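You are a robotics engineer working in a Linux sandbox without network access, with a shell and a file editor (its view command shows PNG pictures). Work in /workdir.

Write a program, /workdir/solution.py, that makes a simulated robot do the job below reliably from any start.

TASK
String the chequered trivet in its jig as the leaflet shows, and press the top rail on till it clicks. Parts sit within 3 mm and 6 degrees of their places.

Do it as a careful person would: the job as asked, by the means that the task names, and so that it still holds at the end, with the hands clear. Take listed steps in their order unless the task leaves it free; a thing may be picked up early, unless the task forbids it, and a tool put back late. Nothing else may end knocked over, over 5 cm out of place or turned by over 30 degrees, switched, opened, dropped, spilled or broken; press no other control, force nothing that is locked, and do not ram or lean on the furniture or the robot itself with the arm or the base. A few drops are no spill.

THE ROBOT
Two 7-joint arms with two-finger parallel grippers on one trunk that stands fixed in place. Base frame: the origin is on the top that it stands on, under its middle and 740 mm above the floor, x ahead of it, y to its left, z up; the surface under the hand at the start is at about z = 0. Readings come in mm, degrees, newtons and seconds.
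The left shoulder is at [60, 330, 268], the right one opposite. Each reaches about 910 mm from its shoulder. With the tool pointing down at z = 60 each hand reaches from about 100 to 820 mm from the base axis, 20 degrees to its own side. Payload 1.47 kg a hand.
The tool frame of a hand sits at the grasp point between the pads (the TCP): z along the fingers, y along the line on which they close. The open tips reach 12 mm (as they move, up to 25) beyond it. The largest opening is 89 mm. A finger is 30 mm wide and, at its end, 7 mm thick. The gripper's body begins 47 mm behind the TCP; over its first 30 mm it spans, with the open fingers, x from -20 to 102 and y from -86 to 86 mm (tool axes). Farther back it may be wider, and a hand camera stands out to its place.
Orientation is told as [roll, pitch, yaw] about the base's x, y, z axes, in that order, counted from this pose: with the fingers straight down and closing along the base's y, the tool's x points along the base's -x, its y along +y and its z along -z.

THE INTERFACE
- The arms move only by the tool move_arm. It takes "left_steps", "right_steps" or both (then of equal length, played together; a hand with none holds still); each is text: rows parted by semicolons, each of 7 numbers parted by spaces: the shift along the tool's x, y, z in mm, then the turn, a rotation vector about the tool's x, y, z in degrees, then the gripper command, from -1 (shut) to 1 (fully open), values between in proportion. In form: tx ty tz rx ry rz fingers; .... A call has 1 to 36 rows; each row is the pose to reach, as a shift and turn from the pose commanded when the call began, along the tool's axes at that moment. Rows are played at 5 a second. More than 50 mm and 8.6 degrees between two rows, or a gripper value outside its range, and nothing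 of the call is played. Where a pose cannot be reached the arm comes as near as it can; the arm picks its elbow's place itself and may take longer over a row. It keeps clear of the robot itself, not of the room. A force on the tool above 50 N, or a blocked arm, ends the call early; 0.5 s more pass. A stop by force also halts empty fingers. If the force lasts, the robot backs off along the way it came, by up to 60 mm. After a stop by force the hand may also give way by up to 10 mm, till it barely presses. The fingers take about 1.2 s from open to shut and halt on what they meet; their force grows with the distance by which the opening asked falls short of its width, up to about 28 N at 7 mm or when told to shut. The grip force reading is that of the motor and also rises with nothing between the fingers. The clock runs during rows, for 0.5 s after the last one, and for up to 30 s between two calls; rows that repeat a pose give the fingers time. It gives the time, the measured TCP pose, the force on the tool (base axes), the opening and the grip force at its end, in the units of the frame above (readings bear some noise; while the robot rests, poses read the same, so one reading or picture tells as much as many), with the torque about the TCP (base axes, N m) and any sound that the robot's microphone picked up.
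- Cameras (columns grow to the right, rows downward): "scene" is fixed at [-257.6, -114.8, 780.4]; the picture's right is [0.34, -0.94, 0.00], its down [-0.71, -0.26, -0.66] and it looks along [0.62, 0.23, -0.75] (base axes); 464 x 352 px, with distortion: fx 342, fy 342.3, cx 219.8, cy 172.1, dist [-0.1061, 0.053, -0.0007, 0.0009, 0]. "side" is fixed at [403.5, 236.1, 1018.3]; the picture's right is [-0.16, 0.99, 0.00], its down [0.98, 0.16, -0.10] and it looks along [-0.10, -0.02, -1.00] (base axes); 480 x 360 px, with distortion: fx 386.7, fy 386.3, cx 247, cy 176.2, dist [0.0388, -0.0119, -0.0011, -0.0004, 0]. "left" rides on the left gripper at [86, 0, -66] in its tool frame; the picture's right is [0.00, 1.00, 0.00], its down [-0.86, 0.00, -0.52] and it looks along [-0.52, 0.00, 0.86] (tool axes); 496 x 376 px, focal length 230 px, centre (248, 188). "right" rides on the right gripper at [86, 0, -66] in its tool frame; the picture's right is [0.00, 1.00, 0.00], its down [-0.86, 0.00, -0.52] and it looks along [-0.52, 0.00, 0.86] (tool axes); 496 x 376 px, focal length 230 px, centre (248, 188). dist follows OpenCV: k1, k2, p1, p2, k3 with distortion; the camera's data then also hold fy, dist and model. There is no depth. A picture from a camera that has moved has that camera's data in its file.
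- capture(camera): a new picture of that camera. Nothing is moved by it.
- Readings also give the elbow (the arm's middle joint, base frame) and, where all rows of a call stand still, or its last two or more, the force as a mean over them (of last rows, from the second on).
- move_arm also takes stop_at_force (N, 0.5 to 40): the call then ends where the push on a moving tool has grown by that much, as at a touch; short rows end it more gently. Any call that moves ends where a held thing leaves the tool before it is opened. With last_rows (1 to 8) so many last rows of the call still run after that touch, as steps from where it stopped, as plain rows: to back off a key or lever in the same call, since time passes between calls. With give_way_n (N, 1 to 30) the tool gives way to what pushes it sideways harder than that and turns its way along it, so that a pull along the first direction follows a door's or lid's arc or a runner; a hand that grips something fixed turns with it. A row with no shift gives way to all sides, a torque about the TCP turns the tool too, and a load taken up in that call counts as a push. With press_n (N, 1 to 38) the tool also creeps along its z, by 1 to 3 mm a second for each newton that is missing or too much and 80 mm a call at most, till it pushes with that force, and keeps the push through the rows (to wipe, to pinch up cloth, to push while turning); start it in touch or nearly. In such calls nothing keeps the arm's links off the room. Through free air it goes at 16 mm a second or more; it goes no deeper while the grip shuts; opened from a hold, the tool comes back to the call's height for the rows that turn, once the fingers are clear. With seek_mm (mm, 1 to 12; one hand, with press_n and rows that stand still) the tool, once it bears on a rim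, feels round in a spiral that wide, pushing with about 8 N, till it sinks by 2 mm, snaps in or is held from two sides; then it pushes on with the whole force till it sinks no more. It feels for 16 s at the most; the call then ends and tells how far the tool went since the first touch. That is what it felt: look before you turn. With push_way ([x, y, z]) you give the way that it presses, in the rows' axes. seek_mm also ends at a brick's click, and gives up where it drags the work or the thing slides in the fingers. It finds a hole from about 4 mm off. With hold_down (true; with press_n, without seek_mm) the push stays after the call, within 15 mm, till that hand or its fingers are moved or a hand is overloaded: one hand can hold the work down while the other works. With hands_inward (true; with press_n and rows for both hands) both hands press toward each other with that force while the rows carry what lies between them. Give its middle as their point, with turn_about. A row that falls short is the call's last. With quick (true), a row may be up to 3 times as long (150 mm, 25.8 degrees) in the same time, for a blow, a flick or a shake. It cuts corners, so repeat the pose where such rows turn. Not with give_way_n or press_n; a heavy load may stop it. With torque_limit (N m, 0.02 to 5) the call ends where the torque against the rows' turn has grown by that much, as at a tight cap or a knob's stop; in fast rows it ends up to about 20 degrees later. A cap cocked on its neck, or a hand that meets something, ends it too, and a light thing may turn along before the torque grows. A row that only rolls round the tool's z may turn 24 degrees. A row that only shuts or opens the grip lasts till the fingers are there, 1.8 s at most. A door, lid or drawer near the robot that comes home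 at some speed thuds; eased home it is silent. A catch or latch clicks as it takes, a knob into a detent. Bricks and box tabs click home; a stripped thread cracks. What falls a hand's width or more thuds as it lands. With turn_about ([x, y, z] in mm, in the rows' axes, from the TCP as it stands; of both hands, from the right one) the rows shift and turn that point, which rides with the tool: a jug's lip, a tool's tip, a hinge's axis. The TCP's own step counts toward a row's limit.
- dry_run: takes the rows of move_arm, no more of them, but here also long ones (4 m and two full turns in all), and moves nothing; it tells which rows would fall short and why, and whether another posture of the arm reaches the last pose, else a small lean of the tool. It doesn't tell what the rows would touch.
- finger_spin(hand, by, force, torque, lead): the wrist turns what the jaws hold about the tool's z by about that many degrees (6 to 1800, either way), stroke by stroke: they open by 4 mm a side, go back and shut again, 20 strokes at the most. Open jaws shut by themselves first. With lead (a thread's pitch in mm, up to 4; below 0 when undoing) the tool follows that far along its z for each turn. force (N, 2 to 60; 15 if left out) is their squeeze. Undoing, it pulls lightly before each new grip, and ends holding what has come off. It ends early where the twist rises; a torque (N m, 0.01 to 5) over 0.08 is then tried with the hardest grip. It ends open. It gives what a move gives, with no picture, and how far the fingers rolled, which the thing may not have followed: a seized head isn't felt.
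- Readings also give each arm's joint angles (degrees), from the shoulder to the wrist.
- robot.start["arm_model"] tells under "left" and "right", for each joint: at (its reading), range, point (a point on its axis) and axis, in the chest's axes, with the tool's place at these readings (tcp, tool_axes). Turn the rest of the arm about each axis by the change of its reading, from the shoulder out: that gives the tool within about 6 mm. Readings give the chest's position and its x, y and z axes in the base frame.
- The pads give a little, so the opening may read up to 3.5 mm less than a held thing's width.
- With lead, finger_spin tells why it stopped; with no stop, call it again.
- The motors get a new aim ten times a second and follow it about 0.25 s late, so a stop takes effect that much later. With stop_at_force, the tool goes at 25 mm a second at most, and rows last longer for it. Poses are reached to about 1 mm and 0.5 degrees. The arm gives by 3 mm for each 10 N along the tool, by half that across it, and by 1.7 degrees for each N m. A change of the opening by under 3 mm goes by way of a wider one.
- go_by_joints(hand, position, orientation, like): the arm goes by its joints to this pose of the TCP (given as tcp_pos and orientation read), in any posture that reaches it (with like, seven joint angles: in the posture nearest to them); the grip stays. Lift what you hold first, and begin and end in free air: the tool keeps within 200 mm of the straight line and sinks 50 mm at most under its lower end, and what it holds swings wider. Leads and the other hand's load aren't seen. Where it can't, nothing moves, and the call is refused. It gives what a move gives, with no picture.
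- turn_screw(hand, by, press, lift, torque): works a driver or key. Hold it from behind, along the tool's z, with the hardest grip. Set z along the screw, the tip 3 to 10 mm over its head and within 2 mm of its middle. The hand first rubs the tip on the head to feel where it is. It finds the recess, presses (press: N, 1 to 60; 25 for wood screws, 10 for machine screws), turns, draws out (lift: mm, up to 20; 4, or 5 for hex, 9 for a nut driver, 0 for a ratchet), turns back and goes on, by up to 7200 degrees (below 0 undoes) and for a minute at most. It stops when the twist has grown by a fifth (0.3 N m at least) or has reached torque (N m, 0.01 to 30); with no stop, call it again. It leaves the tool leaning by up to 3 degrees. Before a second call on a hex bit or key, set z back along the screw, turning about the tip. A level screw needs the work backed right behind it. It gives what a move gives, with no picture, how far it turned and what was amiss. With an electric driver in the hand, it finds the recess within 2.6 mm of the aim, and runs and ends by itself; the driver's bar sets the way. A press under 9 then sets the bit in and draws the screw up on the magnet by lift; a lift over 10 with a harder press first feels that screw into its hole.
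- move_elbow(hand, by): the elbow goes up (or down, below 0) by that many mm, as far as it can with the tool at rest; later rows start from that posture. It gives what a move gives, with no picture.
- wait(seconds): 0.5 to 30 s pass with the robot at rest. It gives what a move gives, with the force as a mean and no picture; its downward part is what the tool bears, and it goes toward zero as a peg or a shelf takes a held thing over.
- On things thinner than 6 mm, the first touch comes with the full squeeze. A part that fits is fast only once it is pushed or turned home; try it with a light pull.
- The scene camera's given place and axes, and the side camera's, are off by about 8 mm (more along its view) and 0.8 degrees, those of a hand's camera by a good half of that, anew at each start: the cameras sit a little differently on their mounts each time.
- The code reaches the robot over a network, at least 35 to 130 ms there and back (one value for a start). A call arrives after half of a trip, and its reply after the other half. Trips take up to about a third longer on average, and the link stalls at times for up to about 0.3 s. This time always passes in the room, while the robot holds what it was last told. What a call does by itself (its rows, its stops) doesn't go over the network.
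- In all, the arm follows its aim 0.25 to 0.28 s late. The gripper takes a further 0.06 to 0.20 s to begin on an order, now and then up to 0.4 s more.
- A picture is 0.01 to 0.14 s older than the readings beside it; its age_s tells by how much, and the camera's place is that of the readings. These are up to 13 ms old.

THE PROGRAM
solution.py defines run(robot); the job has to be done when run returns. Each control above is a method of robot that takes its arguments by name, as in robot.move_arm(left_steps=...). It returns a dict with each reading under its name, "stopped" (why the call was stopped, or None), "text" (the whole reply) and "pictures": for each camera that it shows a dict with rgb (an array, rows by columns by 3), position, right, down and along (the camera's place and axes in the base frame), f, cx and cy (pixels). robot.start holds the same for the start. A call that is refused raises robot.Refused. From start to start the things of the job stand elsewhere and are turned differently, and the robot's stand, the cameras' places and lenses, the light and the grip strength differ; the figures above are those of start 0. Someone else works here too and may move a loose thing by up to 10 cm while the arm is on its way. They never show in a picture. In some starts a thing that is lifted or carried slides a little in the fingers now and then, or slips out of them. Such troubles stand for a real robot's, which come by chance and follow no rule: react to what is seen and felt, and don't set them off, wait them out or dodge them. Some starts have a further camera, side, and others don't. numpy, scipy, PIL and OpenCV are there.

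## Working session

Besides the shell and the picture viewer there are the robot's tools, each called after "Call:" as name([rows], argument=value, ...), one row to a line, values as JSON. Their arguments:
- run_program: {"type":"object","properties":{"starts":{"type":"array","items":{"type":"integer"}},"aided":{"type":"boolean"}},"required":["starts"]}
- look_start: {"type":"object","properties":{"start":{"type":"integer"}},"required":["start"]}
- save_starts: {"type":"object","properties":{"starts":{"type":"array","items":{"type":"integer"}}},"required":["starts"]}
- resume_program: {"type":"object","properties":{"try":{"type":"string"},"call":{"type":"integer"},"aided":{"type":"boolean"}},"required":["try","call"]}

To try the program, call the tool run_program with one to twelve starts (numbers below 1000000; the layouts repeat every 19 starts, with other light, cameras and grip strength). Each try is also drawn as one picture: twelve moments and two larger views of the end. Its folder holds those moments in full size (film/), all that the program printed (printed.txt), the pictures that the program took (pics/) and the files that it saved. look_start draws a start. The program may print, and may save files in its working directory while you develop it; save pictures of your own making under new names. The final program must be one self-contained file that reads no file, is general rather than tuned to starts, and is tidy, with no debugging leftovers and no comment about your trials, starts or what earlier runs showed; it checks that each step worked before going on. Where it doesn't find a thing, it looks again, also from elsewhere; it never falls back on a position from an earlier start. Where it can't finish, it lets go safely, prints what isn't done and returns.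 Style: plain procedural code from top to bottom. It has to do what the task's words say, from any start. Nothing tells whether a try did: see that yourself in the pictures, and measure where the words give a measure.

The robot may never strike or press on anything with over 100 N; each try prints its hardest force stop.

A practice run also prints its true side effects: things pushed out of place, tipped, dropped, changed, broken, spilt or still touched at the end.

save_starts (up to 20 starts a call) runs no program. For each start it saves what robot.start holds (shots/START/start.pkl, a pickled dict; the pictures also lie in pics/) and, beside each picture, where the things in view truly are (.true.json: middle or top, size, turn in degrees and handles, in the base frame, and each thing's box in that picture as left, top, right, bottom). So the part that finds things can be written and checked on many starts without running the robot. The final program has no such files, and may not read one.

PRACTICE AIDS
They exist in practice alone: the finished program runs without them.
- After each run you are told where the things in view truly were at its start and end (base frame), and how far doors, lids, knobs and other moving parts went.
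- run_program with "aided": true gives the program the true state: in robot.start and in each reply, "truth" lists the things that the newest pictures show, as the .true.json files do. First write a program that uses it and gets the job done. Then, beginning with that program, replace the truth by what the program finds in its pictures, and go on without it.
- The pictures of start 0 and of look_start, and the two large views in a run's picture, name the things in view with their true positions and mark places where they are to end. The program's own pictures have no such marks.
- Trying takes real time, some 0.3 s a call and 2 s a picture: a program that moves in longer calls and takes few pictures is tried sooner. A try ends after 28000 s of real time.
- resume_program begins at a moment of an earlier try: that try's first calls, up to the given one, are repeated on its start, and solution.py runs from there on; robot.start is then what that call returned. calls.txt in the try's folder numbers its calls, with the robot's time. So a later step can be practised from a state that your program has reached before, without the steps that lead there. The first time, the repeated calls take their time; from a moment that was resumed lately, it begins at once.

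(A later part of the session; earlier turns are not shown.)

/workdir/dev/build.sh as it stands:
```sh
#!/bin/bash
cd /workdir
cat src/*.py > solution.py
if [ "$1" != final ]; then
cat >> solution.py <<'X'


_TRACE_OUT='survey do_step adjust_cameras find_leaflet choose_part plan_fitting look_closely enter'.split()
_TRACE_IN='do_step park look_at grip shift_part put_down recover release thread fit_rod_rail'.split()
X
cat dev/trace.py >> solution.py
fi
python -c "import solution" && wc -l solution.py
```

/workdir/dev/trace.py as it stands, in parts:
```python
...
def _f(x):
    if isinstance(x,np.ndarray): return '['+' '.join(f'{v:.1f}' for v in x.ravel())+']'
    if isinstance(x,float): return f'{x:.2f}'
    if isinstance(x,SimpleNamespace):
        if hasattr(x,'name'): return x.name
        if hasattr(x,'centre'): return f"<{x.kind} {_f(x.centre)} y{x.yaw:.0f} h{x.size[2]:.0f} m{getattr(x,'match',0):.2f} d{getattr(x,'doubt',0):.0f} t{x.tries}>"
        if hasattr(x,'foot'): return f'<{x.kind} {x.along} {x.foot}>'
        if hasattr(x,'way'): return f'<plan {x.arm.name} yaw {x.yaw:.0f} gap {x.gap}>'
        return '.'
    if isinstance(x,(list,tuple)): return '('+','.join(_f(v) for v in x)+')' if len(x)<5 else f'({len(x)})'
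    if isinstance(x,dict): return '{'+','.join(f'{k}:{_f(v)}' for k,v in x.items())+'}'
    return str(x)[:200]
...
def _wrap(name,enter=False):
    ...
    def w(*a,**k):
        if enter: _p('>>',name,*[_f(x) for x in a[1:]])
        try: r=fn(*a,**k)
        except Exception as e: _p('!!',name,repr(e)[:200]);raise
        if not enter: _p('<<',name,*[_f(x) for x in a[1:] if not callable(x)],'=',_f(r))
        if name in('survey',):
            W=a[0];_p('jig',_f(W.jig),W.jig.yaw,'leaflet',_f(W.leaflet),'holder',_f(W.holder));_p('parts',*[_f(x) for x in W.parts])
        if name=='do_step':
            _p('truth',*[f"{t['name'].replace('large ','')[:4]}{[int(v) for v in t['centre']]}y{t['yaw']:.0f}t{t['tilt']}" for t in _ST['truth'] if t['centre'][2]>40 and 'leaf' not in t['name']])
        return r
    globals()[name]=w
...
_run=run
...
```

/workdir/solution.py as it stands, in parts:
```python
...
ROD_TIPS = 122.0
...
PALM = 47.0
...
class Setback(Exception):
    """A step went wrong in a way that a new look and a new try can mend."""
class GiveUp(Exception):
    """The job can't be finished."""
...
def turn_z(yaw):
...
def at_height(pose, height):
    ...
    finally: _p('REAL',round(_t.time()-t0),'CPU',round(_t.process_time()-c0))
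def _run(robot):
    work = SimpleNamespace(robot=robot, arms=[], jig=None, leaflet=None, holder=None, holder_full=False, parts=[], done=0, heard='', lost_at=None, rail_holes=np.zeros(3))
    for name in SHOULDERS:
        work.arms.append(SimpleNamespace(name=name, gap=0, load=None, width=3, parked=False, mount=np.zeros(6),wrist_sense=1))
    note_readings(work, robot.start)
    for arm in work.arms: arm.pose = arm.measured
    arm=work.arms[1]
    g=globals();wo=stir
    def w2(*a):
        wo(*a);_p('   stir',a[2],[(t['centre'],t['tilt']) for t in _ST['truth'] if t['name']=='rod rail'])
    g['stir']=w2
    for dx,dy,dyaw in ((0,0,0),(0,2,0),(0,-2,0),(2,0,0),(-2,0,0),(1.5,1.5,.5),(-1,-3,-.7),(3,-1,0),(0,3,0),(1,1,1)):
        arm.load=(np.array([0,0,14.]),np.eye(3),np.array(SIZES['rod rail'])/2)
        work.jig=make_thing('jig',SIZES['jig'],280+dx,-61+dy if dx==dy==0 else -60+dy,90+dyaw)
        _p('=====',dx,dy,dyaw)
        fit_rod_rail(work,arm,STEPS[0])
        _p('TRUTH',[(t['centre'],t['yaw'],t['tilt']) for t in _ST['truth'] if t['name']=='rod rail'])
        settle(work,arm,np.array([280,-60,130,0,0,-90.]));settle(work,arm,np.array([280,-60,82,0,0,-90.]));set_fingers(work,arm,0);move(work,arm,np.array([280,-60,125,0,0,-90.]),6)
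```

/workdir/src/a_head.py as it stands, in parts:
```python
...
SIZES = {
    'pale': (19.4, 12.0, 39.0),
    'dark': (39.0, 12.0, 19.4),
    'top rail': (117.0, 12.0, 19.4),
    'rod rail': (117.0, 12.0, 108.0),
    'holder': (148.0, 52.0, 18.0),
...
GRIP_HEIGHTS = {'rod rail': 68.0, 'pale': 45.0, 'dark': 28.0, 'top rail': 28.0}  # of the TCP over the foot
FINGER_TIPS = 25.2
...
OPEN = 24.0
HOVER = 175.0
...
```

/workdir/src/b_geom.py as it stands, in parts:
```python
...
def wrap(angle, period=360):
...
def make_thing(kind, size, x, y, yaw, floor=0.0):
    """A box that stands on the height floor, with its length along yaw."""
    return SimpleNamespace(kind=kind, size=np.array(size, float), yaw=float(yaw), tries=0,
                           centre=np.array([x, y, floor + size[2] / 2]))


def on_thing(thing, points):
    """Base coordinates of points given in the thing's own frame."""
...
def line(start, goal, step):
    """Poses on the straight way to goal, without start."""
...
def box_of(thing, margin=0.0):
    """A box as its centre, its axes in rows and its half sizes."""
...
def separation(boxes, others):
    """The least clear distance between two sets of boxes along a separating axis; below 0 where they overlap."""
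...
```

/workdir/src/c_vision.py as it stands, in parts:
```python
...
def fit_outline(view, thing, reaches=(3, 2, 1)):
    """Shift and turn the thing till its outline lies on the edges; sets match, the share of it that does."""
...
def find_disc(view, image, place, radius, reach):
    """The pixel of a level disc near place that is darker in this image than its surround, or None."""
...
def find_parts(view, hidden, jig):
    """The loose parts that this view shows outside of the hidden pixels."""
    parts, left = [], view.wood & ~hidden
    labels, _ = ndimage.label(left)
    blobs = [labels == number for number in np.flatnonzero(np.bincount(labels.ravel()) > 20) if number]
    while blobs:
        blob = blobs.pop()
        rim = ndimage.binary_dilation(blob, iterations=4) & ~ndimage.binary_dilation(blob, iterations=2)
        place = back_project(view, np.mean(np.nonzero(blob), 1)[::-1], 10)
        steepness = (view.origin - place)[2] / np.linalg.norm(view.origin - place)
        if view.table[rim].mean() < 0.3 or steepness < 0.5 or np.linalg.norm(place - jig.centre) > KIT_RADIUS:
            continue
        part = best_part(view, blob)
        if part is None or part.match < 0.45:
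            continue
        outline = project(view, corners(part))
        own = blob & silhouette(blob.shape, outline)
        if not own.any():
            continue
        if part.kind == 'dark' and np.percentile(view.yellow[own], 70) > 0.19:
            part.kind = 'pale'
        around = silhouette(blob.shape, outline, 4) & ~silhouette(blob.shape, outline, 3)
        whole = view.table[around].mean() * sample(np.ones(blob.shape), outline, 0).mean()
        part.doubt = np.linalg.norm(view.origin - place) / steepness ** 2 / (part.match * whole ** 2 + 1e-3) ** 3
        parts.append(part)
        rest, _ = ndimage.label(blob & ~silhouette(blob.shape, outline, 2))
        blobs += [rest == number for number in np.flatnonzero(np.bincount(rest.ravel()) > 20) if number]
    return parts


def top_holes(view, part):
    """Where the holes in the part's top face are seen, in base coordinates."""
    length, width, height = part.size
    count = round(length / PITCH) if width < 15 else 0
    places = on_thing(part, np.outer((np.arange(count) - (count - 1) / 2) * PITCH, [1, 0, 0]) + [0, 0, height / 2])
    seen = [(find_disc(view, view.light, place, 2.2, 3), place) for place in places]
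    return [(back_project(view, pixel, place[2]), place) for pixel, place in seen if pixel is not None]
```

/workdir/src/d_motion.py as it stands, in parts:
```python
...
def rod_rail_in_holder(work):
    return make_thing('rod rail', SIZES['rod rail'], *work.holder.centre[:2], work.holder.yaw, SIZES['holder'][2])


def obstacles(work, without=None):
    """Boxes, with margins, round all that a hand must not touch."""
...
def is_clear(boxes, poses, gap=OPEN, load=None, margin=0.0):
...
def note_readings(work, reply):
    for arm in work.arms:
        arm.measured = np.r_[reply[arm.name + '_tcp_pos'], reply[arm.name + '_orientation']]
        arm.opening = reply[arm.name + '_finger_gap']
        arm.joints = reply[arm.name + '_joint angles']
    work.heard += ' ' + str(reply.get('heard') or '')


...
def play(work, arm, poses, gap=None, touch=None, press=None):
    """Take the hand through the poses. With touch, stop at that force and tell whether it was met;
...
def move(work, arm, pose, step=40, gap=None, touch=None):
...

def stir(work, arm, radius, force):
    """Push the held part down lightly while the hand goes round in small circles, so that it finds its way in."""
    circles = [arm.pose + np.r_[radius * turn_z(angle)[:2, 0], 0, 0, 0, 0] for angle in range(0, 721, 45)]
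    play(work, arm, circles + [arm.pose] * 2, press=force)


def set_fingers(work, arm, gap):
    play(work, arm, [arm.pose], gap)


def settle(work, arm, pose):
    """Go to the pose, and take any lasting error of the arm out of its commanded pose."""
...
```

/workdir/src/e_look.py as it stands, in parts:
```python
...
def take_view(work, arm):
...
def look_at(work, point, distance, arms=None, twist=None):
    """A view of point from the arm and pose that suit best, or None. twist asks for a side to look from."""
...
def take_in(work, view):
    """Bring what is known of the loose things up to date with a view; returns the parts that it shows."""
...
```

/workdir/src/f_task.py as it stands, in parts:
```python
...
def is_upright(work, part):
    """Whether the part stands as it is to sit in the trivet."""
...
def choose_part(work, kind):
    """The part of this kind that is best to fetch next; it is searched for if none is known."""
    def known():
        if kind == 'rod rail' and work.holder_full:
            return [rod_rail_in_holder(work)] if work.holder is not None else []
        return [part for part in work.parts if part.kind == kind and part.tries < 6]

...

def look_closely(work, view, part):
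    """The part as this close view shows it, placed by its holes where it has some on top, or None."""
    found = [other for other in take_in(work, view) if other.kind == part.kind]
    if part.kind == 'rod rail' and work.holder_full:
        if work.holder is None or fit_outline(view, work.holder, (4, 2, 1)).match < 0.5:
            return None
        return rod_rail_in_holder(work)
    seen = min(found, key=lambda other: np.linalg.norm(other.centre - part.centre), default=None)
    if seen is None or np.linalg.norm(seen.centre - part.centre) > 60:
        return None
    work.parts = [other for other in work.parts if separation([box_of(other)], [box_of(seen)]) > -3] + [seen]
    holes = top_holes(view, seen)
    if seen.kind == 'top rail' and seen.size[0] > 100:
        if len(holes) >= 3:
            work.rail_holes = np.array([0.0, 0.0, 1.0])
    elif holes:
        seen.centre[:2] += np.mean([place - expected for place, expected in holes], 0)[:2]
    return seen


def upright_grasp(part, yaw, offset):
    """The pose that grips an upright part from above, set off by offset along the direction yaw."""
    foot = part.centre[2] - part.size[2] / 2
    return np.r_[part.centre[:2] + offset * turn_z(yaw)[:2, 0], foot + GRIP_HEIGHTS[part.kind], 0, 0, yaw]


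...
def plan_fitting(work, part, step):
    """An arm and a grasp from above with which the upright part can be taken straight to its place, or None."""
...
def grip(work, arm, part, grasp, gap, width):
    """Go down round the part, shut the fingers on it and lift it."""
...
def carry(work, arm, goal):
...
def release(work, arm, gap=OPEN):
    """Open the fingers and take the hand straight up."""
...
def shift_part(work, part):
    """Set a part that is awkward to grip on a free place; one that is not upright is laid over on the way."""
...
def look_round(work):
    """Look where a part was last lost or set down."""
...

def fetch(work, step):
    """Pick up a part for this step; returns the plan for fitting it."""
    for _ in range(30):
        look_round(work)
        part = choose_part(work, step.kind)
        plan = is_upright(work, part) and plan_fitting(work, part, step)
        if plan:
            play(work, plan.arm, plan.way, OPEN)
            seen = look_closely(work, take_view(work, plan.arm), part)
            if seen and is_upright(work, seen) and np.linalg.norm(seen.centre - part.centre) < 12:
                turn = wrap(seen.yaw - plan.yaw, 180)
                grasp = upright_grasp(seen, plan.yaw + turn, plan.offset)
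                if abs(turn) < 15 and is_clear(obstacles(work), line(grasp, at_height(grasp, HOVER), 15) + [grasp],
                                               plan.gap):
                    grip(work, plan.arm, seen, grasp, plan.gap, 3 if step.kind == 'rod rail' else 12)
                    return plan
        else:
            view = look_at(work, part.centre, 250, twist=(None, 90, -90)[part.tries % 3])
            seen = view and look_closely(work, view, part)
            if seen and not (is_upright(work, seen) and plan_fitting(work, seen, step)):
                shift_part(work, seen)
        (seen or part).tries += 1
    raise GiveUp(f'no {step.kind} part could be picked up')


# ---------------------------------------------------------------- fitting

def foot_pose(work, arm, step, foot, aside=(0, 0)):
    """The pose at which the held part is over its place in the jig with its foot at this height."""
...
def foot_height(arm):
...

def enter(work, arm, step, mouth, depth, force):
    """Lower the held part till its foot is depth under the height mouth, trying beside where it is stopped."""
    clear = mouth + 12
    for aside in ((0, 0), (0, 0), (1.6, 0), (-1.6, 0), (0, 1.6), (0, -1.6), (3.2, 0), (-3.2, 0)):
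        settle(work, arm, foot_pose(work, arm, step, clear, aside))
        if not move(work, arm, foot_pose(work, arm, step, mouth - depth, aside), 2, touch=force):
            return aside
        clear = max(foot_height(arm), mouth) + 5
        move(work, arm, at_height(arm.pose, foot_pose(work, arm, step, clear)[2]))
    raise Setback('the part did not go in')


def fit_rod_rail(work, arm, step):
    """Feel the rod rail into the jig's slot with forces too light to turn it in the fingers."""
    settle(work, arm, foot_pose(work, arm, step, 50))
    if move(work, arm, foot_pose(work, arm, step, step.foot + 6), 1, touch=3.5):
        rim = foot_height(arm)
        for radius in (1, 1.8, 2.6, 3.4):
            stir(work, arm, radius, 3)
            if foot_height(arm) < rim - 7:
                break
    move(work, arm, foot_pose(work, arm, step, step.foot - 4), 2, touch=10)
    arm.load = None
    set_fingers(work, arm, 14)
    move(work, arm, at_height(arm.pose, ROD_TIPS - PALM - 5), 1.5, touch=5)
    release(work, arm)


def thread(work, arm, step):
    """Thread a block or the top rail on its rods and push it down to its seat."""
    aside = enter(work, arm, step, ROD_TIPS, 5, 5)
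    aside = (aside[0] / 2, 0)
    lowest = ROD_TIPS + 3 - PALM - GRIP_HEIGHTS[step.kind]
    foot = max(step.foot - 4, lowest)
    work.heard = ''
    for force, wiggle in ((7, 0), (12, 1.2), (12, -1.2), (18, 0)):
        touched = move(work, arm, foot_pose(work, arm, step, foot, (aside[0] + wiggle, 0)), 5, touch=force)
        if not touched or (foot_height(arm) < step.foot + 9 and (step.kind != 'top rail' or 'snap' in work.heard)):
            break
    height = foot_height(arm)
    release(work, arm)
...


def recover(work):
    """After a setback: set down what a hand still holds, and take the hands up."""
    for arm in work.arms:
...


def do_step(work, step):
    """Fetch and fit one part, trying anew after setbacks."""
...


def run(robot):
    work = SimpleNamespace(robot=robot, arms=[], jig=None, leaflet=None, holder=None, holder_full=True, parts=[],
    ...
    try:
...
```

```bash
cd /workdir && d=$(ls -d runs/*_start4 | tail -n1); sed -E 's/ J \[[^]]*\]//; s/\] \[[^]]*\] F/] F/; s/ +#[0-9]+ mv r//' $d/out.txt | grep -E 'TRUTH|====|STOP|TOUCH|P3|stir|HEARD|Error|Setback' | cut -c1-130 | head -90
```

```text
0 ===== 0 0 0
87 31 [279.6, -60.7, 96.3] F [0.7, -0.6, -0.1] gap 2.6 3.5 TOUCH 
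91 19 [279.8, -60.8, 87.9] F [1.0, -2.3, 0.0] gap 2.6 P3  
91    stir 1 [([280.0, -60.0, 74.0], 0)]
93 5 [280.0, -61.1, 82.0] F [0.0, -0.9, 1.3] gap 2.6 10 TOUCH 
96 8 [279.6, -60.2, 75.6] F [0.3, -0.3, 0.5] gap 13.6 5 TOUCH 
99 TRUTH [([280.0, -60.0, 68.0], -90.0, 0)]
104 ===== 0 2 0
111 31 [280.0, -57.7, 97.0] F [0.1, -1.3, 0.1] gap 2.8 3.5 TOUCH 
115 19 [279.9, -58.1, 96.5] F [-0.5, -2.8, 1.3] gap 2.8 P3  
115    stir 1 [([280.0, -58.0, 83.0], 0)]
120 19 [280.5, -58.8, 96.1] F [0.3, -2.4, 1.6] gap 2.8 P3  
120    stir 1.8 [([281.0, -59.0, 83.0], 0)]
124 19 [280.8, -59.0, 95.8] F [0.0, -4.9, 3.3] gap 2.8 P3  
124    stir 2.6 [([281.0, -59.0, 82.0], 0)]
129 19 [280.3, -59.1, 95.6] F [-0.4, -4.1, 2.1] gap 2.8 P3  
129    stir 3.4 [([280.0, -59.0, 82.0], 0)]
130 9 [280.5, -58.9, 95.7] F [-0.2, -3.9, 3.1] gap 2.8 10 TOUCH 
135 17 [280.6, -56.8, 83.7] F [-0.3, 0.3, -0.3] gap 13.9 5 TOUCH 
137 TRUTH [([282.0, -64.0, 73.0], -90.0, 6)]
143 ===== 0 -2 0
151 31 [280.7, -61.0, 88.8] F [-0.5, 0.4, 0.3] gap 2.9 3.5 TOUCH 
156 19 [280.4, -60.3, 82.4] F [-1.1, 2.9, 2.4] gap 2.9 P3  
156    stir 1 [([280.0, -64.0, 73.0], 5)]
160 19 [280.4, -60.3, 82.3] F [-1.4, 3.0, 3.0] gap 2.9 P3  
160    stir 1.8 [([280.0, -64.0, 73.0], 5)]
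164 19 [280.0, -60.2, 82.0] F [-0.1, 3.4, 2.0] gap 2.9 P3  
164    stir 2.6 [([280.0, -63.0, 72.0], 4)]
169 19 [280.3, -60.1, 82.0] F [-0.1, 2.0, 2.0] gap 2.9 P3  
169    stir 3.4 [([280.0, -63.0, 72.0], 4)]
173 6 [280.6, -61.4, 75.8] F [0.9, 0.3, 1.1] gap 14.0 5 TOUCH 
176 TRUTH [([280.0, -60.0, 68.0], -90.0, 0)]
182 ===== 2 0 0
188 31 [281.4, -59.8, 95.8] F [-0.2, -1.8, -1.1] gap 2.8 3.5 TOUCH 
193 19 [281.7, -59.7, 95.8] F [-3.2, -0.3, 3.6] gap 2.8 P3  
193    stir 1 [([282.0, -61.0, 82.0], 1)]
197 19 [281.4, -59.5, 95.6] F [-1.4, 0.3, 4.2] gap 2.8 P3  
197    stir 1.8 [([281.0, -61.0, 82.0], 0)]
202 19 [281.4, -59.4, 95.5] F [-2.5, 0.5, 3.6] gap 3.3 P3  
202    stir 2.6 [([281.0, -61.0, 82.0], 1)]
206 19 [281.8, -59.9, 96.1] F [-1.4, -0.3, 0.7] gap 2.7 P3  
206    stir 3.4 [([282.0, -61.0, 83.0], 0)]
212 6 [282.8, -58.7, 75.8] F [0.0, -0.1, 1.7] gap 13.9 5 TOUCH 
214 TRUTH [([280.0, -60.0, 68.0], -90.0, 0)]
220 ===== -2 0 0
226 30 [278.9, -59.7, 96.5] F [1.2, 0.7, -0.1] gap 2.9 3.5 TOUCH 
231 19 [279.0, -60.0, 93.2] F [2.5, 0.1, 0.1] gap 2.9 P3  
231    stir 1 [([279.0, -60.0, 79.0], 1)]
235 19 [279.3, -59.8, 84.2] F [4.7, 0.0, 0.4] gap 2.9 P3  
235    stir 1.8 [([279.0, -60.0, 70.0], 1)]
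237 3 [279.2, -60.0, 82.3] F [2.8, -0.2, 1.3] gap 2.9 10 TOUCH 
240 9 [278.2, -59.8, 75.7] F [0.1, 0.0, 0.1] gap 13.8 5 TOUCH 
243 TRUTH [([280.0, -60.0, 68.0], -90.0, 0)]
248 ===== 1.5 1.5 0.5
255 31 [281.4, -58.3, 97.1] F [-0.4, 0.2, -0.3] gap 2.8 3.5 TOUCH 
259 19 [281.2, -59.1, 96.1] F [-0.9, -3.2, 2.7] gap 2.8 P3  
259    stir 1 [([281.0, -59.0, 83.0], 0)]
264 19 [281.1, -59.5, 95.7] F [0.2, -3.0, 1.4] gap 2.8 P3  
264    stir 1.8 [([281.0, -59.0, 82.0], 0)]
268 19 [280.7, -59.1, 94.9] F [-0.9, -2.9, 1.4] gap 3.1 P3  
268    stir 2.6 [([281.0, -59.0, 81.0], 1)]
273 19 [280.9, -59.3, 87.2] F [-2.9, -1.2, 0.4] gap 3.1 P3  
273    stir 3.4 [([281.0, -59.0, 74.0], 1)]
275 5 [280.8, -59.8, 82.2] F [-1.4, -2.8, 1.3] gap 3.1 10 TOUCH 
279 9 [281.5, -58.0, 75.9] F [0.8, -0.3, 0.6] gap 14.0 5 TOUCH 
282 TRUTH [([280.0, -60.0, 68.0], -90.0, 0)]
287 ===== -1 -3 -0.7
293 30 [278.8, -62.7, 97.7] F [0.1, -0.6, 0.2] gap 2.6 3.5 TOUCH 
298 19 [279.1, -61.7, 96.8] F [0.1, 2.7, 2.3] gap 2.6 P3  
298    stir 1 [([279.0, -62.0, 83.0], 0)]
302 19 [279.4, -61.9, 96.9] F [-0.3, 3.2, 3.4] gap 2.6 P3  
302    stir 1.8 [([279.0, -62.0, 84.0], 0)]
307 19 [279.4, -61.9, 96.8] F [-0.3, 2.1, 1.8] gap 2.6 P3  
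307    stir 2.6 [([279.0, -62.0, 84.0], 0)]
311 19 [279.5, -61.6, 96.5] F [0.8, 2.3, 1.9] gap 3.0 P3  
311    stir 3.4 [([279.0, -62.0, 83.0], 0)]
314 9 [279.7, -57.9, 89.0] F [0.7, -1.5, -0.8] gap 3.0 10 TOUCH 
317 13 [280.3, -57.0, 83.5] F [0.2, 0.4, -0.5] gap 13.8 5 TOUCH 
320 TRUTH [([280.0, -55.0, 75.0], -90.0, 7)]
332 ===== 3 -1 0
339 30 [282.8, -60.2, 99.2] F [-0.6, -0.3, 0.2] gap 2.8 3.5 TOUCH 
344 19 [282.5, -60.5, 98.2] F [-3.5, 0.1, 3.8] gap 3.2 P3  
344    stir 1 [([282.0, -55.0, 88.0], 5)]
348 19 [282.3, -60.7, 98.0] F [-3.1, -0.2, 1.1] gap 3.2 P3  
348    stir 1.8 [([282.0, -55.0, 88.0], 5)]
352 19 [281.1, -61.6, 88.8] F [-4.6, -1.0, 0.3] gap 3.2 P3  
352    stir 2.6 [([281.0, -56.0, 79.0], 6)]
354 5 [281.3, -61.2, 83.5] F [-2.4, -1.1, 1.4] gap 2.6 10 TOUCH 
357 10 [283.5, -60.3, 81.3] F [-1.1, 0.4, 0.0] gap 14.0 5 TOUCH 
360 TRUTH [([281.0, -56.0, 73.0], -90.0, 5)]
```

```bash
cd /workdir && python - <<'E'
def sub(f,a,b):
    s=open(f).read(); assert s.count(a)==1,(f,a[:50],s.count(a)); open(f,'w').write(s.replace(a,b))
M='src/d_motion.py';T='src/f_task.py'
sub(M,"""        arm.joints = reply[arm.name + '_joint angles']
""","""        arm.joints = reply[arm.name + '_joint angles']
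        arm.force = np.array(reply[arm.name + '_wrist_force'])
""")
s=open(M).read()
a=s.index("def stir");b=s.index("def set_fingers")
s=s[:a]+'''def ease_down(work, arm, force):
    """Push the held part down lightly and give way to what pushes it aside, till it sinks no more."""
    for _ in range(10):
        height = arm.measured[2]
        circle = [arm.pose + np.r_[0.7 * turn_z(angle)[:2, 0], 0, 0, 0, 0] for angle in range(0, 360, 60)]
        play(work, arm, circle + [arm.pose] * 4, press=force)
        if arm.measured[2] > height - 1 and np.linalg.norm(arm.force[:2]) < 1.2:
            return
        move(work, arm, arm.pose + np.r_[np.clip(0.3 * arm.force[:2], -1.2, 1.2), 0, 0, 0, 0])


'''+s[b:]
open(M,'w').write(s)
s=open(T).read()
a=s.index("def fit_rod_rail");b=s.index("def thread")
s=s[:a]+'''def fit_rod_rail(work, arm, step):
    """Feel the rod rail into the jig's slot, lightly so that it doesn't turn in the fingers, and check its height."""
    settle(work, arm, foot_pose(work, arm, step, 50))
    move(work, arm, foot_pose(work, arm, step, step.foot + 2), 1, touch=3.5)
    for force in (3.5, 5, 6, 8):
        ease_down(work, arm, force)
        load, arm.load = arm.load, None
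        set_fingers(work, arm, 14)
        if not move(work, arm, at_height(arm.pose, ROD_TIPS - PALM - 5), 1.5, touch=5):
            raise Setback('the rod rail does not stand in the jig')
        if arm.measured[2] + PALM < ROD_TIPS + 2.5:
            release(work, arm)
            return
        move(work, arm, at_height(arm.pose, arm.measured[2] + 10))
        set_fingers(work, arm, 0)
        arm.load = load
    raise GiveUp('the rod rail does not go into the slot')


'''+s[b:]
open(T,'w').write(s)
E
python - <<'E'
s=open('/workdir/solution.py').read()
t=s[s.index('def _run(robot):\n    work'):].replace("wo=stir","wo=ease_down").replace("g['stir']","g['ease_down']").replace("(1,1,1))","(1,1,1),(0,4,0),(4,0,0))")
open('/workdir/dev/exp_rail.py','w').write(t)
E
cat src/*.py > solution.py; cat dev/trace.py | sed 's/^for _n in _TRACE.*//' >> solution.py; cat dev/exp_rail.py >> solution.py
```

```text
(no output)
```

Call:
resume_program(try="runs/011_start4", call=69, aided=true)

```text
start 4: the program crashed; ended at 435 s after 194 calls; force stops 0; side effects: tv comb is still touched; picture: runs/016_start4/film.png
truly, at the start (base frame, mm): rod rail middle [329.0, 171.0, 72.0], turned -112.0 degrees; large pale block middle [119.0, -76.0, 19.0], turned -114.0 degrees; large dark block middle [379.0, -259.0, 10.0], turned -65.0 degrees; large pale block middle [394.0, -74.0, 19.0], turned -38.0 degrees; large dark block middle [215.0, -97.0, 10.0], turned -153.0 degrees; large pale block middle [215.0, 75.0, 19.0], turned -162.0 degrees; large dark block middle [318.0, -244.0, 10.0], turned -175.0 degrees; large pale block middle [242.0, 150.0, 19.0], turned -103.0 degrees; large dark block middle [486.0, -323.0, 10.0], turned -42.0 degrees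; large pale block middle [355.0, -71.0, 19.0], turned -164.0 degrees; large dark block middle [362.0, -342.0, 10.0], turned -84.0 degrees; large pale block middle [276.0, 313.0, 19.0], turned 67.0 degrees; large dark block middle [405.0, 9.0, 10.0], turned -17.0 degrees; top rail middle [328.0, -443.0, 10.0], turned -79.0 degrees; trivet leaflet middle [572.0, -22.0, 133.0], turned -91.0 degrees; rail holder middle [329.0, 171.0, 13.0], turned -112.0 degrees
truly, at the end (base frame, mm): rod rail middle [279.0, -58.0, 76.0], turned -90.0 degrees; large pale block middle [119.0, -76.0, 19.0], turned -114.0 degrees; large dark block middle [379.0, -259.0, 10.0], turned -65.0 degrees; large pale block middle [394.0, -74.0, 19.0], turned -38.0 degrees; large dark block middle [215.0, -97.0, 10.0], turned -153.0 degrees; large pale block middle [215.0, 75.0, 19.0], turned -162.0 degrees; large dark block middle [318.0, -244.0, 10.0], turned -175.0 degrees; large pale block middle [242.0, 150.0, 19.0], turned -103.0 degrees; large dark block middle [486.0, -323.0, 10.0], turned -42.0 degrees; large pale block middle [355.0, -71.0, 19.0], turned -164.0 degrees; large dark block middle [362.0, -342.0, 10.0], turned -84.0 degrees; large pale block middle [276.0, 313.0, 19.0], turned 67.0 degrees; large dark block middle [405.0, 9.0, 10.0], turned -17.0 degrees; top rail middle [328.0, -443.0, 10.0], turned -79.0 degrees; rail holder middle [329.0, 171.0, 13.0], turned -112.0 degrees; trivet leaflet middle [572.0, -22.0, 133.0], turned -91.0 degrees
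Traceback (most recent call last):
  File "solution.py", line 1203, in run
    try: _run(_R(robot))
         ~~~~^^^^^^^^^^^
  File "solution.py", line 1221, in _run
    fit_rod_rail(work,arm,STEPS[0])
    ~~~~~~~~~~~~^^^^^^^^^^^^^^^^^^^
  File "solution.py", line 1077, in fit_rod_rail
    raise GiveUp('the rod rail does not go into the slot')
<run_path>.GiveUp: the rod rail does not go into the slot
```

```bash
cd /workdir && d=$(ls -d runs/*_start4 | tail -n1); grep -E 'TRUTH|====|STOP|TOUCH| P[0-9]|HEARD|Error|Setback|GiveUp' $d/out.txt | sed -E 's/ J \[[^]]*\]//; s/\] \[[^]]*\] F/] F/; s/ +#[0-9]+ mv r [0-9]+//; s/gap //; s/, /,/g' | cut -c1-100 | head -110
```

```text
0 ===== 0 0 0
87 [279.4,-60.7,96.2] F [0.6,-0.6,0.5] 2.6 3.5 TOUCH 
89 [280.1,-60.9,91.2] F [0.9,-0.3,0.6] 2.6 P3.5  
93 [280.5,-61.0,82.1] F [-1.4,-3.3,5.9] 2.6 P3.5  
96 [279.9,-61.6,82.1] F [0.6,1.5,2.6] 2.6 P3.5  
100 [279.9,-61.3,82.1] F [0.5,-0.3,0.1] 2.6 P3.5  
103 [280.0,-61.1,75.8] F [-0.4,-1.1,0.8] 14.2 5 TOUCH 
106 TRUTH [([280.0,-60.0,68.0],-90.0,0)]
112 ===== 0 2 0
118 [279.5,-58.0,97.5] F [-0.5,-1.4,-0.5] 2.8 3.5 TOUCH 
121 [279.3,-58.2,97.2] F [-1.0,-3.1,2.1] 2.8 P3.5  
124 [279.5,-59.1,96.5] F [1.1,-3.0,3.0] 2.8 P3.5  
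128 [280.0,-60.0,95.2] F [0.1,-1.7,1.8] 2.8 P3.5  
131 [280.0,-60.1,89.4] F [-0.1,0.0,-0.4] 2.8 P3.5  
135 [280.0,-60.1,81.7] F [-0.1,-1.5,2.6] 2.8 P3.5  
139 [279.9,-60.2,81.7] F [1.1,-1.0,3.6] 2.8 P3.5  
142 [280.0,-60.6,81.7] F [-0.2,0.5,3.1] 2.8 P3.5  
146 [279.9,-60.6,75.9] F [0.4,-0.1,0.9] 14.1 5 TOUCH 
148 TRUTH [([280.0,-60.0,68.0],-90.0,0)]
154 ===== 0 -2 0
162 [279.9,-60.8,96.6] F [0.6,1.0,0.1] 2.7 3.5 TOUCH 
164 [279.9,-60.9,96.8] F [0.8,2.6,2.7] 2.7 P3.5  
168 [280.4,-60.6,96.4] F [0.2,2.8,1.7] 2.7 P3.5  
171 [280.2,-59.8,95.7] F [0.6,2.7,2.8] 2.7 P3.5  
175 [280.5,-59.8,85.9] F [-1.9,0.3,-0.8] 2.7 P3.5  
178 [280.3,-59.7,82.1] F [-1.0,-0.1,4.0] 2.7 P3.5  
182 [279.8,-59.7,82.1] F [0.3,-0.8,3.5] 2.7 P3.5  
185 [279.9,-59.1,75.8] F [-0.5,-1.2,-0.5] 14.2 5 TOUCH 
188 TRUTH [([280.0,-60.0,68.0],-90.0,0)]
194 ===== 2 0 0
200 [281.1,-60.2,96.1] F [-1.6,0.5,0.8] 2.7 3.5 TOUCH 
203 [281.2,-60.3,94.0] F [-2.6,0.4,0.8] 2.7 P3.5  
206 [281.1,-60.4,84.3] F [-2.5,-0.7,-0.1] 2.7 P3.5  
210 [280.4,-60.4,82.2] F [-1.1,1.6,3.1] 2.7 P3.5  
214 [280.0,-60.1,82.2] F [0.1,0.0,1.0] 2.7 P3.5  
217 [280.0,-59.5,75.7] F [-0.1,-0.3,0.0] 13.9 5 TOUCH 
220 TRUTH [([280.0,-60.0,68.0],-90.0,0)]
226 ===== -2 0 0
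233 [278.5,-59.1,96.0] F [0.2,-0.5,-0.1] 2.8 3.5 TOUCH 
236 [278.7,-59.6,95.5] F [2.8,0.2,2.2] 2.8 P3.5  
239 [279.2,-59.7,91.5] F [0.4,-0.6,0.6] 2.8 P3.5  
243 [279.3,-59.8,81.8] F [1.9,0.2,-1.0] 2.8 P3.5  
246 [279.5,-59.6,81.7] F [0.5,-0.7,0.0] 2.8 P3.5  
249 [279.3,-59.6,75.7] F [0.7,-0.8,1.0] 14.0 5 TOUCH 
252 TRUTH [([280.0,-60.0,68.0],-90.0,0)]
258 ===== 1.5 1.5 0.5
264 [280.8,-58.6,95.4] F [-1.1,-0.3,0.0] 2.8 3.5 TOUCH 
267 [280.6,-58.7,92.0] F [-2.4,0.3,0.4] 3.4 P3.5  
270 [280.1,-58.9,81.2] F [-0.4,-2.3,3.4] 2.7 P3.5  
274 [280.1,-59.1,81.2] F [-1.2,-1.7,4.5] 2.7 P3.5  
278 [280.1,-59.5,81.3] F [0.2,1.7,1.3] 2.7 P3.5  
281 [280.1,-59.1,81.2] F [0.1,-0.4,3.0] 2.7 P3.5  
285 [280.4,-59.3,75.8] F [-0.2,-0.6,0.9] 13.8 5 TOUCH 
287 TRUTH [([280.0,-60.0,68.0],-90.0,0)]
293 ===== -1 -3 -0.7
300 [279.0,-62.2,96.2] F [1.3,2.0,0.6] 2.8 3.5 TOUCH 
302 [278.9,-62.0,96.0] F [0.1,2.9,2.2] 2.8 P3.5  
306 [279.1,-61.5,95.7] F [0.9,2.6,2.9] 2.8 P3.5  
310 [279.4,-61.3,95.4] F [-0.7,3.5,2.5] 2.8 P3.5  
313 [279.2,-60.6,90.5] F [2.4,1.5,0.9] 2.8 P3.5  
316 [279.8,-60.7,81.7] F [0.2,-1.9,3.1] 2.8 P3.5  
320 [279.8,-60.9,81.4] F [-0.1,0.0,4.1] 2.8 P3.5  
323 [280.0,-60.5,75.8] F [0.6,-0.2,1.2] 13.9 5 TOUCH 
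326 TRUTH [([280.0,-60.0,68.0],-90.0,0)]
332 ===== 3 -1 0
338 [282.7,-60.7,98.9] F [0.2,-0.2,0.7] 2.8 3.5 TOUCH 
340 [282.8,-60.9,98.8] F [-1.0,-0.8,2.8] 2.8 P3.5  
344 [282.7,-61.1,98.8] F [-0.3,-0.7,3.6] 2.8 P3.5  
348 [282.5,-61.6,81.2] F [-0.6,-1.9,1.7] 13.8 5 TOUCH 
353 [281.3,-61.9,90.3] F [-3.8,-2.7,3.1] 3.0 P5  
357 [280.9,-62.2,90.0] F [-3.5,-1.7,6.0] 3.0 P5  
360 [280.6,-62.4,89.8] F [-1.2,-3.4,5.9] 3.0 P5  
364 [280.5,-62.8,89.5] F [-0.8,-1.8,6.6] 3.0 P5  
367 [280.2,-63.6,88.2] F [-0.7,-0.3,3.7] 3.0 P5  
372 [279.7,-63.3,75.6] F [-1.0,-0.6,0.6] 14.2 5 TOUCH 
374 TRUTH [([280.0,-60.0,68.0],-90.0,0)]
381 ===== 0 3 0
387 [279.4,-56.5,97.6] F [-0.5,0.0,1.1] 2.7 3.5 TOUCH 
389 [279.6,-56.5,97.0] F [0.4,-0.3,3.4] 2.7 P3.5  
393 [280.1,-56.3,87.6] F [-0.2,0.1,0.2] 14.0 5 TOUCH 
398 [280.0,-56.2,96.9] F [0.2,-3.5,6.4] 2.8 P5  
401 [279.6,-56.9,97.0] F [-0.3,0.4,4.6] 2.8 P5  
405 [279.9,-57.0,87.5] F [0.3,-0.1,1.5] 13.9 5 TOUCH 
410 [279.5,-56.9,97.0] F [0.9,-1.8,5.2] 2.5 P6  
414 [279.8,-56.8,97.1] F [-0.8,-0.2,7.1] 2.5 P6  
418 [280.2,-57.8,87.4] F [-0.2,-0.9,2.0] 13.7 5 TOUCH 
422 [279.9,-57.4,97.4] F [0.0,-3.3,7.6] 2.7 P8  
426 [280.1,-57.5,97.4] F [-1.8,1.0,7.9] 2.7 P8  
429 [279.7,-57.5,97.4] F [0.6,1.0,6.8] 2.7 P8  
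433 [279.9,-59.0,87.3] F [-0.4,-0.1,0.9] 13.9 5 TOUCH 
    raise GiveUp('the rod rail does not go into the slot')
<run_path>.GiveUp: the rod rail does not go into the slot
```

```bash
cd /workdir && python - <<'E'
def sub(f,a,b):
    s=open(f).read(); assert s.count(a)==1,(f,a[:50],s.count(a)); open(f,'w').write(s.replace(a,b))
def between(f,a,b,new):
    s=open(f).read(); i=s.index(a); j=s.index(b,i) if b else len(s); open(f,'w').write(s[:i]+new+s[j:])
M='src/d_motion.py';T='src/f_task.py';V='src/c_vision.py'
between(T,"def enter(","def recover",'''def fit_rod_rail(work, arm, step):
    """Feel the rod rail into the slot, lightly so that it doesn't turn in the fingers, and check its height."""
    clear = 50
    for aside in ((0, 0), (2.5, 0), (-2.5, 0), (0, 2.5), (0, -2.5)):
        move(work, arm, foot_pose(work, arm, step, clear, aside))
        move(work, arm, foot_pose(work, arm, step, step.foot + 2, aside), 1, touch=3.5)
        ease_down(work, arm, 3.5)
        clear = foot_height(arm) + 3
        if foot_height(arm) < step.foot + 9:
            break
    for force in (5, 6, 8):
        load, arm.load = arm.load, None
        set_fingers(work, arm, 14)
        if not move(work, arm, at_height(arm.pose, ROD_TIPS - PALM - 5), 1.5, touch=5):
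            raise Setback('the rod rail does not stand in the jig')
        if arm.measured[2] + PALM < ROD_TIPS + 2.5:
            release(work, arm)
            return
        move(work, arm, at_height(arm.pose, arm.measured[2] + 10))
        set_fingers(work, arm, 0)
        arm.load = load
        ease_down(work, arm, force)
    raise GiveUp('the rod rail does not go into the slot')


def find_rods(work, arm, step):
    """Lower the held part over the tips of its rods, trying beside where it is stopped; returns the shift used."""
    clear = ROD_TIPS + 12
    for aside in ((0, 0), (0, 0), (2, 0), (-2, 0), (0, 2), (0, -2), (4, 0), (-4, 0)):
        settle(work, arm, foot_pose(work, arm, step, clear, aside))
        if not move(work, arm, foot_pose(work, arm, step, ROD_TIPS - 5, aside), 2, touch=5):
            return aside
        clear = max(foot_height(arm), ROD_TIPS) + 5
        move(work, arm, at_height(arm.pose, foot_pose(work, arm, step, clear)[2]))
    raise Setback('the part did not go onto the rods')


def slide_home(work, arm, step, aside):
    """Push the held part down its rods; tells whether it was felt, and the top rail heard, to arrive."""
    lowest = ROD_TIPS + 3 - PALM - GRIP_HEIGHTS[step.kind]
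    goal = foot_pose(work, arm, step, max(step.foot - 4, lowest), (aside[0] / 2, 0))
    if not move(work, arm, goal, 5, touch=7) and lowest > step.foot:
        return True
    for force in (8, 14, None):
        at_seat = -2.5 < foot_height(arm) - max(step.foot, lowest) < 6
        if at_seat and (step.kind != 'top rail' or 'snap' in work.heard):
            return True
        if force:
            ease_down(work, arm, force)
    return False


def press_home(work, arm, step):
    """Press the fingertips on the step's part till it sits; tells whether the part is on its rods at all."""
    top, is_rail = step.foot + SIZES[step.kind][2], step.kind == 'top rail'
    yaw = work.jig.yaw + 180 * (abs(wrap(arm.pose[5] - work.jig.yaw)) > 90)
    for along in (0, -30, 30, 0) if is_rail else (step.along + step.offset,):
        over = np.r_[on_thing(work.jig, (along, 0, 0))[:2], ROD_TIPS + SIZES[step.kind][2] + 35, 0, 0, yaw]
        move(work, arm, over, 25, gap=OPEN)
        set_fingers(work, arm, 7)
        settle(work, arm, over)
        for force in (14, 18) if is_rail else (5, 10, 15):
            touched = move(work, arm, at_height(over, top + FINGER_TIPS - 7), 3, touch=force)
            excess = arm.measured[2] - FINGER_TIPS + 0.6 - top
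            if excess < 1.5:
                break
        release(work, arm)
        if not touched or excess < -1.3:
            return False
    if excess > 2.5:
        raise GiveUp(f'a {step.kind} part sits {excess:.0f} mm too high on its rods')
    return True


def thread(work, arm, step):
    """Thread a block or the top rail on its rods and push it down to its seat."""
    work.heard = ''
    aside = find_rods(work, arm, step)
    try:
        home = slide_home(work, arm, step, aside)
    except Setback:
        home = False
    release(work, arm)
    if not home and not press_home(work, arm, step):
        work.lost_at = arm.pose[:3]
        raise Setback('the part is not on its rods')
    work.lost_at = None


''')
between(T,"def do_step(","def run(",'''def fell_onto_rods(work, step):
    """Whether a part that slipped out right over its place has landed on its rods."""
    arm = min(work.arms, key=lambda arm: arm.parked)
    place = on_thing(work.jig, (step.along + step.offset, 0, 0))
    over_place = work.lost_at is not None and np.linalg.norm((work.lost_at - place)[:2]) < 15
    return over_place and step.kind != 'rod rail' and press_home(work, arm, step)


def do_step(work, step):
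    """Fetch and fit one part, trying anew after setbacks."""
    for attempt in range(10):
        try:
            if attempt:
                recover(work)
                if fell_onto_rods(work, step):
                    work.lost_at = None
                    return
            plan = fetch(work, step)
            carry(work, plan.arm, plan.above)
            (fit_rod_rail if step.kind == 'rod rail' else thread)(work, plan.arm, step)
            return
        except Setback as setback:
            print(f'Trying again, as {setback}.')
    raise GiveUp(f'the {step.kind} part could not be fitted')


''')
between(T,"def look_closely","def upright_grasp",'''def look_closely(work, view, part):
    """The part as this close view shows it, placed by its holes where it has some on top, or None."""
    found = [other for other in take_in(work, view)
             if other.kind == part.kind and np.linalg.norm((other.centre - part.centre)[:2]) < 15]
    if part.kind == 'rod rail' and work.holder_full:
        if work.holder is None or fit_outline(view, work.holder, (4, 2, 1)).match < 0.5:
            return None
        return rod_rail_in_holder(work)
    seen = min(found, key=lambda other: other.doubt, default=part)
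    holes = top_holes(view, seen)
    if seen.doubt > 3000 and len(top_holes(view, part)) > len(holes):
        seen, holes = part, top_holes(view, part)
    if seen is part and not holes:
        return None
    work.parts = [other for other in work.parts if separation([box_of(other)], [box_of(seen)]) > -3] + [seen]
    if seen.kind == 'top rail' and seen.size[0] > 100:
        if len(holes) >= 3:
            work.rail_holes = np.array([0.0, 0.0, 1.0])
    elif holes:
        seen.centre[:2] += np.mean([place - expected for place, expected in holes], 0)[:2]
    return seen


''')
between(T,"def fetch(","# ---------------------------------------------------------------- fitting",'''def fetch(work, step):
    """Pick up a part for this step; returns the plan for fitting it."""
    for _ in range(30):
        look_round(work)
        part = choose_part(work, step.kind)
        plan = not part.tries and is_upright(work, part) and plan_fitting(work, part, step)
        if not plan:
            view = look_at(work, part.centre, 250, twist=(None, 90, -90, 0, 150, -150)[part.tries % 6])
            part.tries += 1
            part = view and look_closely(work, view, part)
            plan = part and is_upright(work, part) and plan_fitting(work, part, step)
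            if part and not plan:
                shift_part(work, part)
        if plan:
            play(work, plan.arm, plan.way, OPEN)
            part.tries += 1
            part = look_closely(work, take_view(work, plan.arm), part)
            if part and is_upright(work, part) and abs(wrap(part.yaw - plan.yaw, 180)) < 15:
                grasp = upright_grasp(part, plan.yaw + wrap(part.yaw - plan.yaw, 180), plan.offset)
                if is_clear(obstacles(work), line(grasp, at_height(grasp, HOVER), 15) + [grasp], plan.gap):
                    grip(work, plan.arm, part, grasp, plan.gap, 3 if step.kind == 'rod rail' else 12)
                    return plan
    raise GiveUp(f'no {step.kind} part could be picked up')


''')
sub(T,"part.kind == kind and part.tries < 6]","part.kind == kind and part.tries < 10]")
sub(T,"""    if kind == 'rod rail' and work.holder_full:
        return known()[0]
""","")
sub(T,"""        if work.holder is None or fit_outline(view, work.holder, (4, 2, 1)).match < 0.5:
            return None
        return rod_rail_in_holder(work)
""","""        if work.holder is None:
            return None
        work.holder.tries = part.tries
        return rod_rail_in_holder(work) if fit_outline(view, work.holder, (4, 2, 1)).match > 0.5 else None
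""")
sub(M,"""    return make_thing('rod rail', SIZES['rod rail'], *work.holder.centre[:2], work.holder.yaw, SIZES['holder'][2])
""","""    rail = make_thing('rod rail', SIZES['rod rail'], *work.holder.centre[:2], work.holder.yaw, SIZES['holder'][2])
    rail.tries = work.holder.tries
    return rail
""")
sub('src/b_geom.py',"yaw=float(yaw), tries=0,","yaw=float(yaw), tries=0, doubt=0.0,")
sub(V,"find_disc(view, view.light, place, 2.2, 3)","find_disc(view, view.light, place, 2.2, 4)")
sub(V,"""        if part.kind == 'dark' and np.percentile(view.yellow[own], 70) > 0.19:""","""        part.yellow = np.percentile(view.yellow[own], 70)
        if part.kind == 'dark' and part.yellow > 0.19:""")
sub('dev/build.sh',"look_closely enter'","look_closely find_rods slide_home press_home'")
sub('dev/trace.py',"t{x.tries}>\"","t{x.tries} Y{getattr(x,'yellow',0):.2f}>\"")
sub('dev/trace.py',"if t['centre'][2]>40 and 'leaf' not in t['name']])","if t['centre'][2]>40 and 'leaf' not in t['name']])\n            _pk.dump(_ST['truth'],open('truth.pkl','wb'))")
E
dev/build.sh
```

```text
1267 solution.py
```

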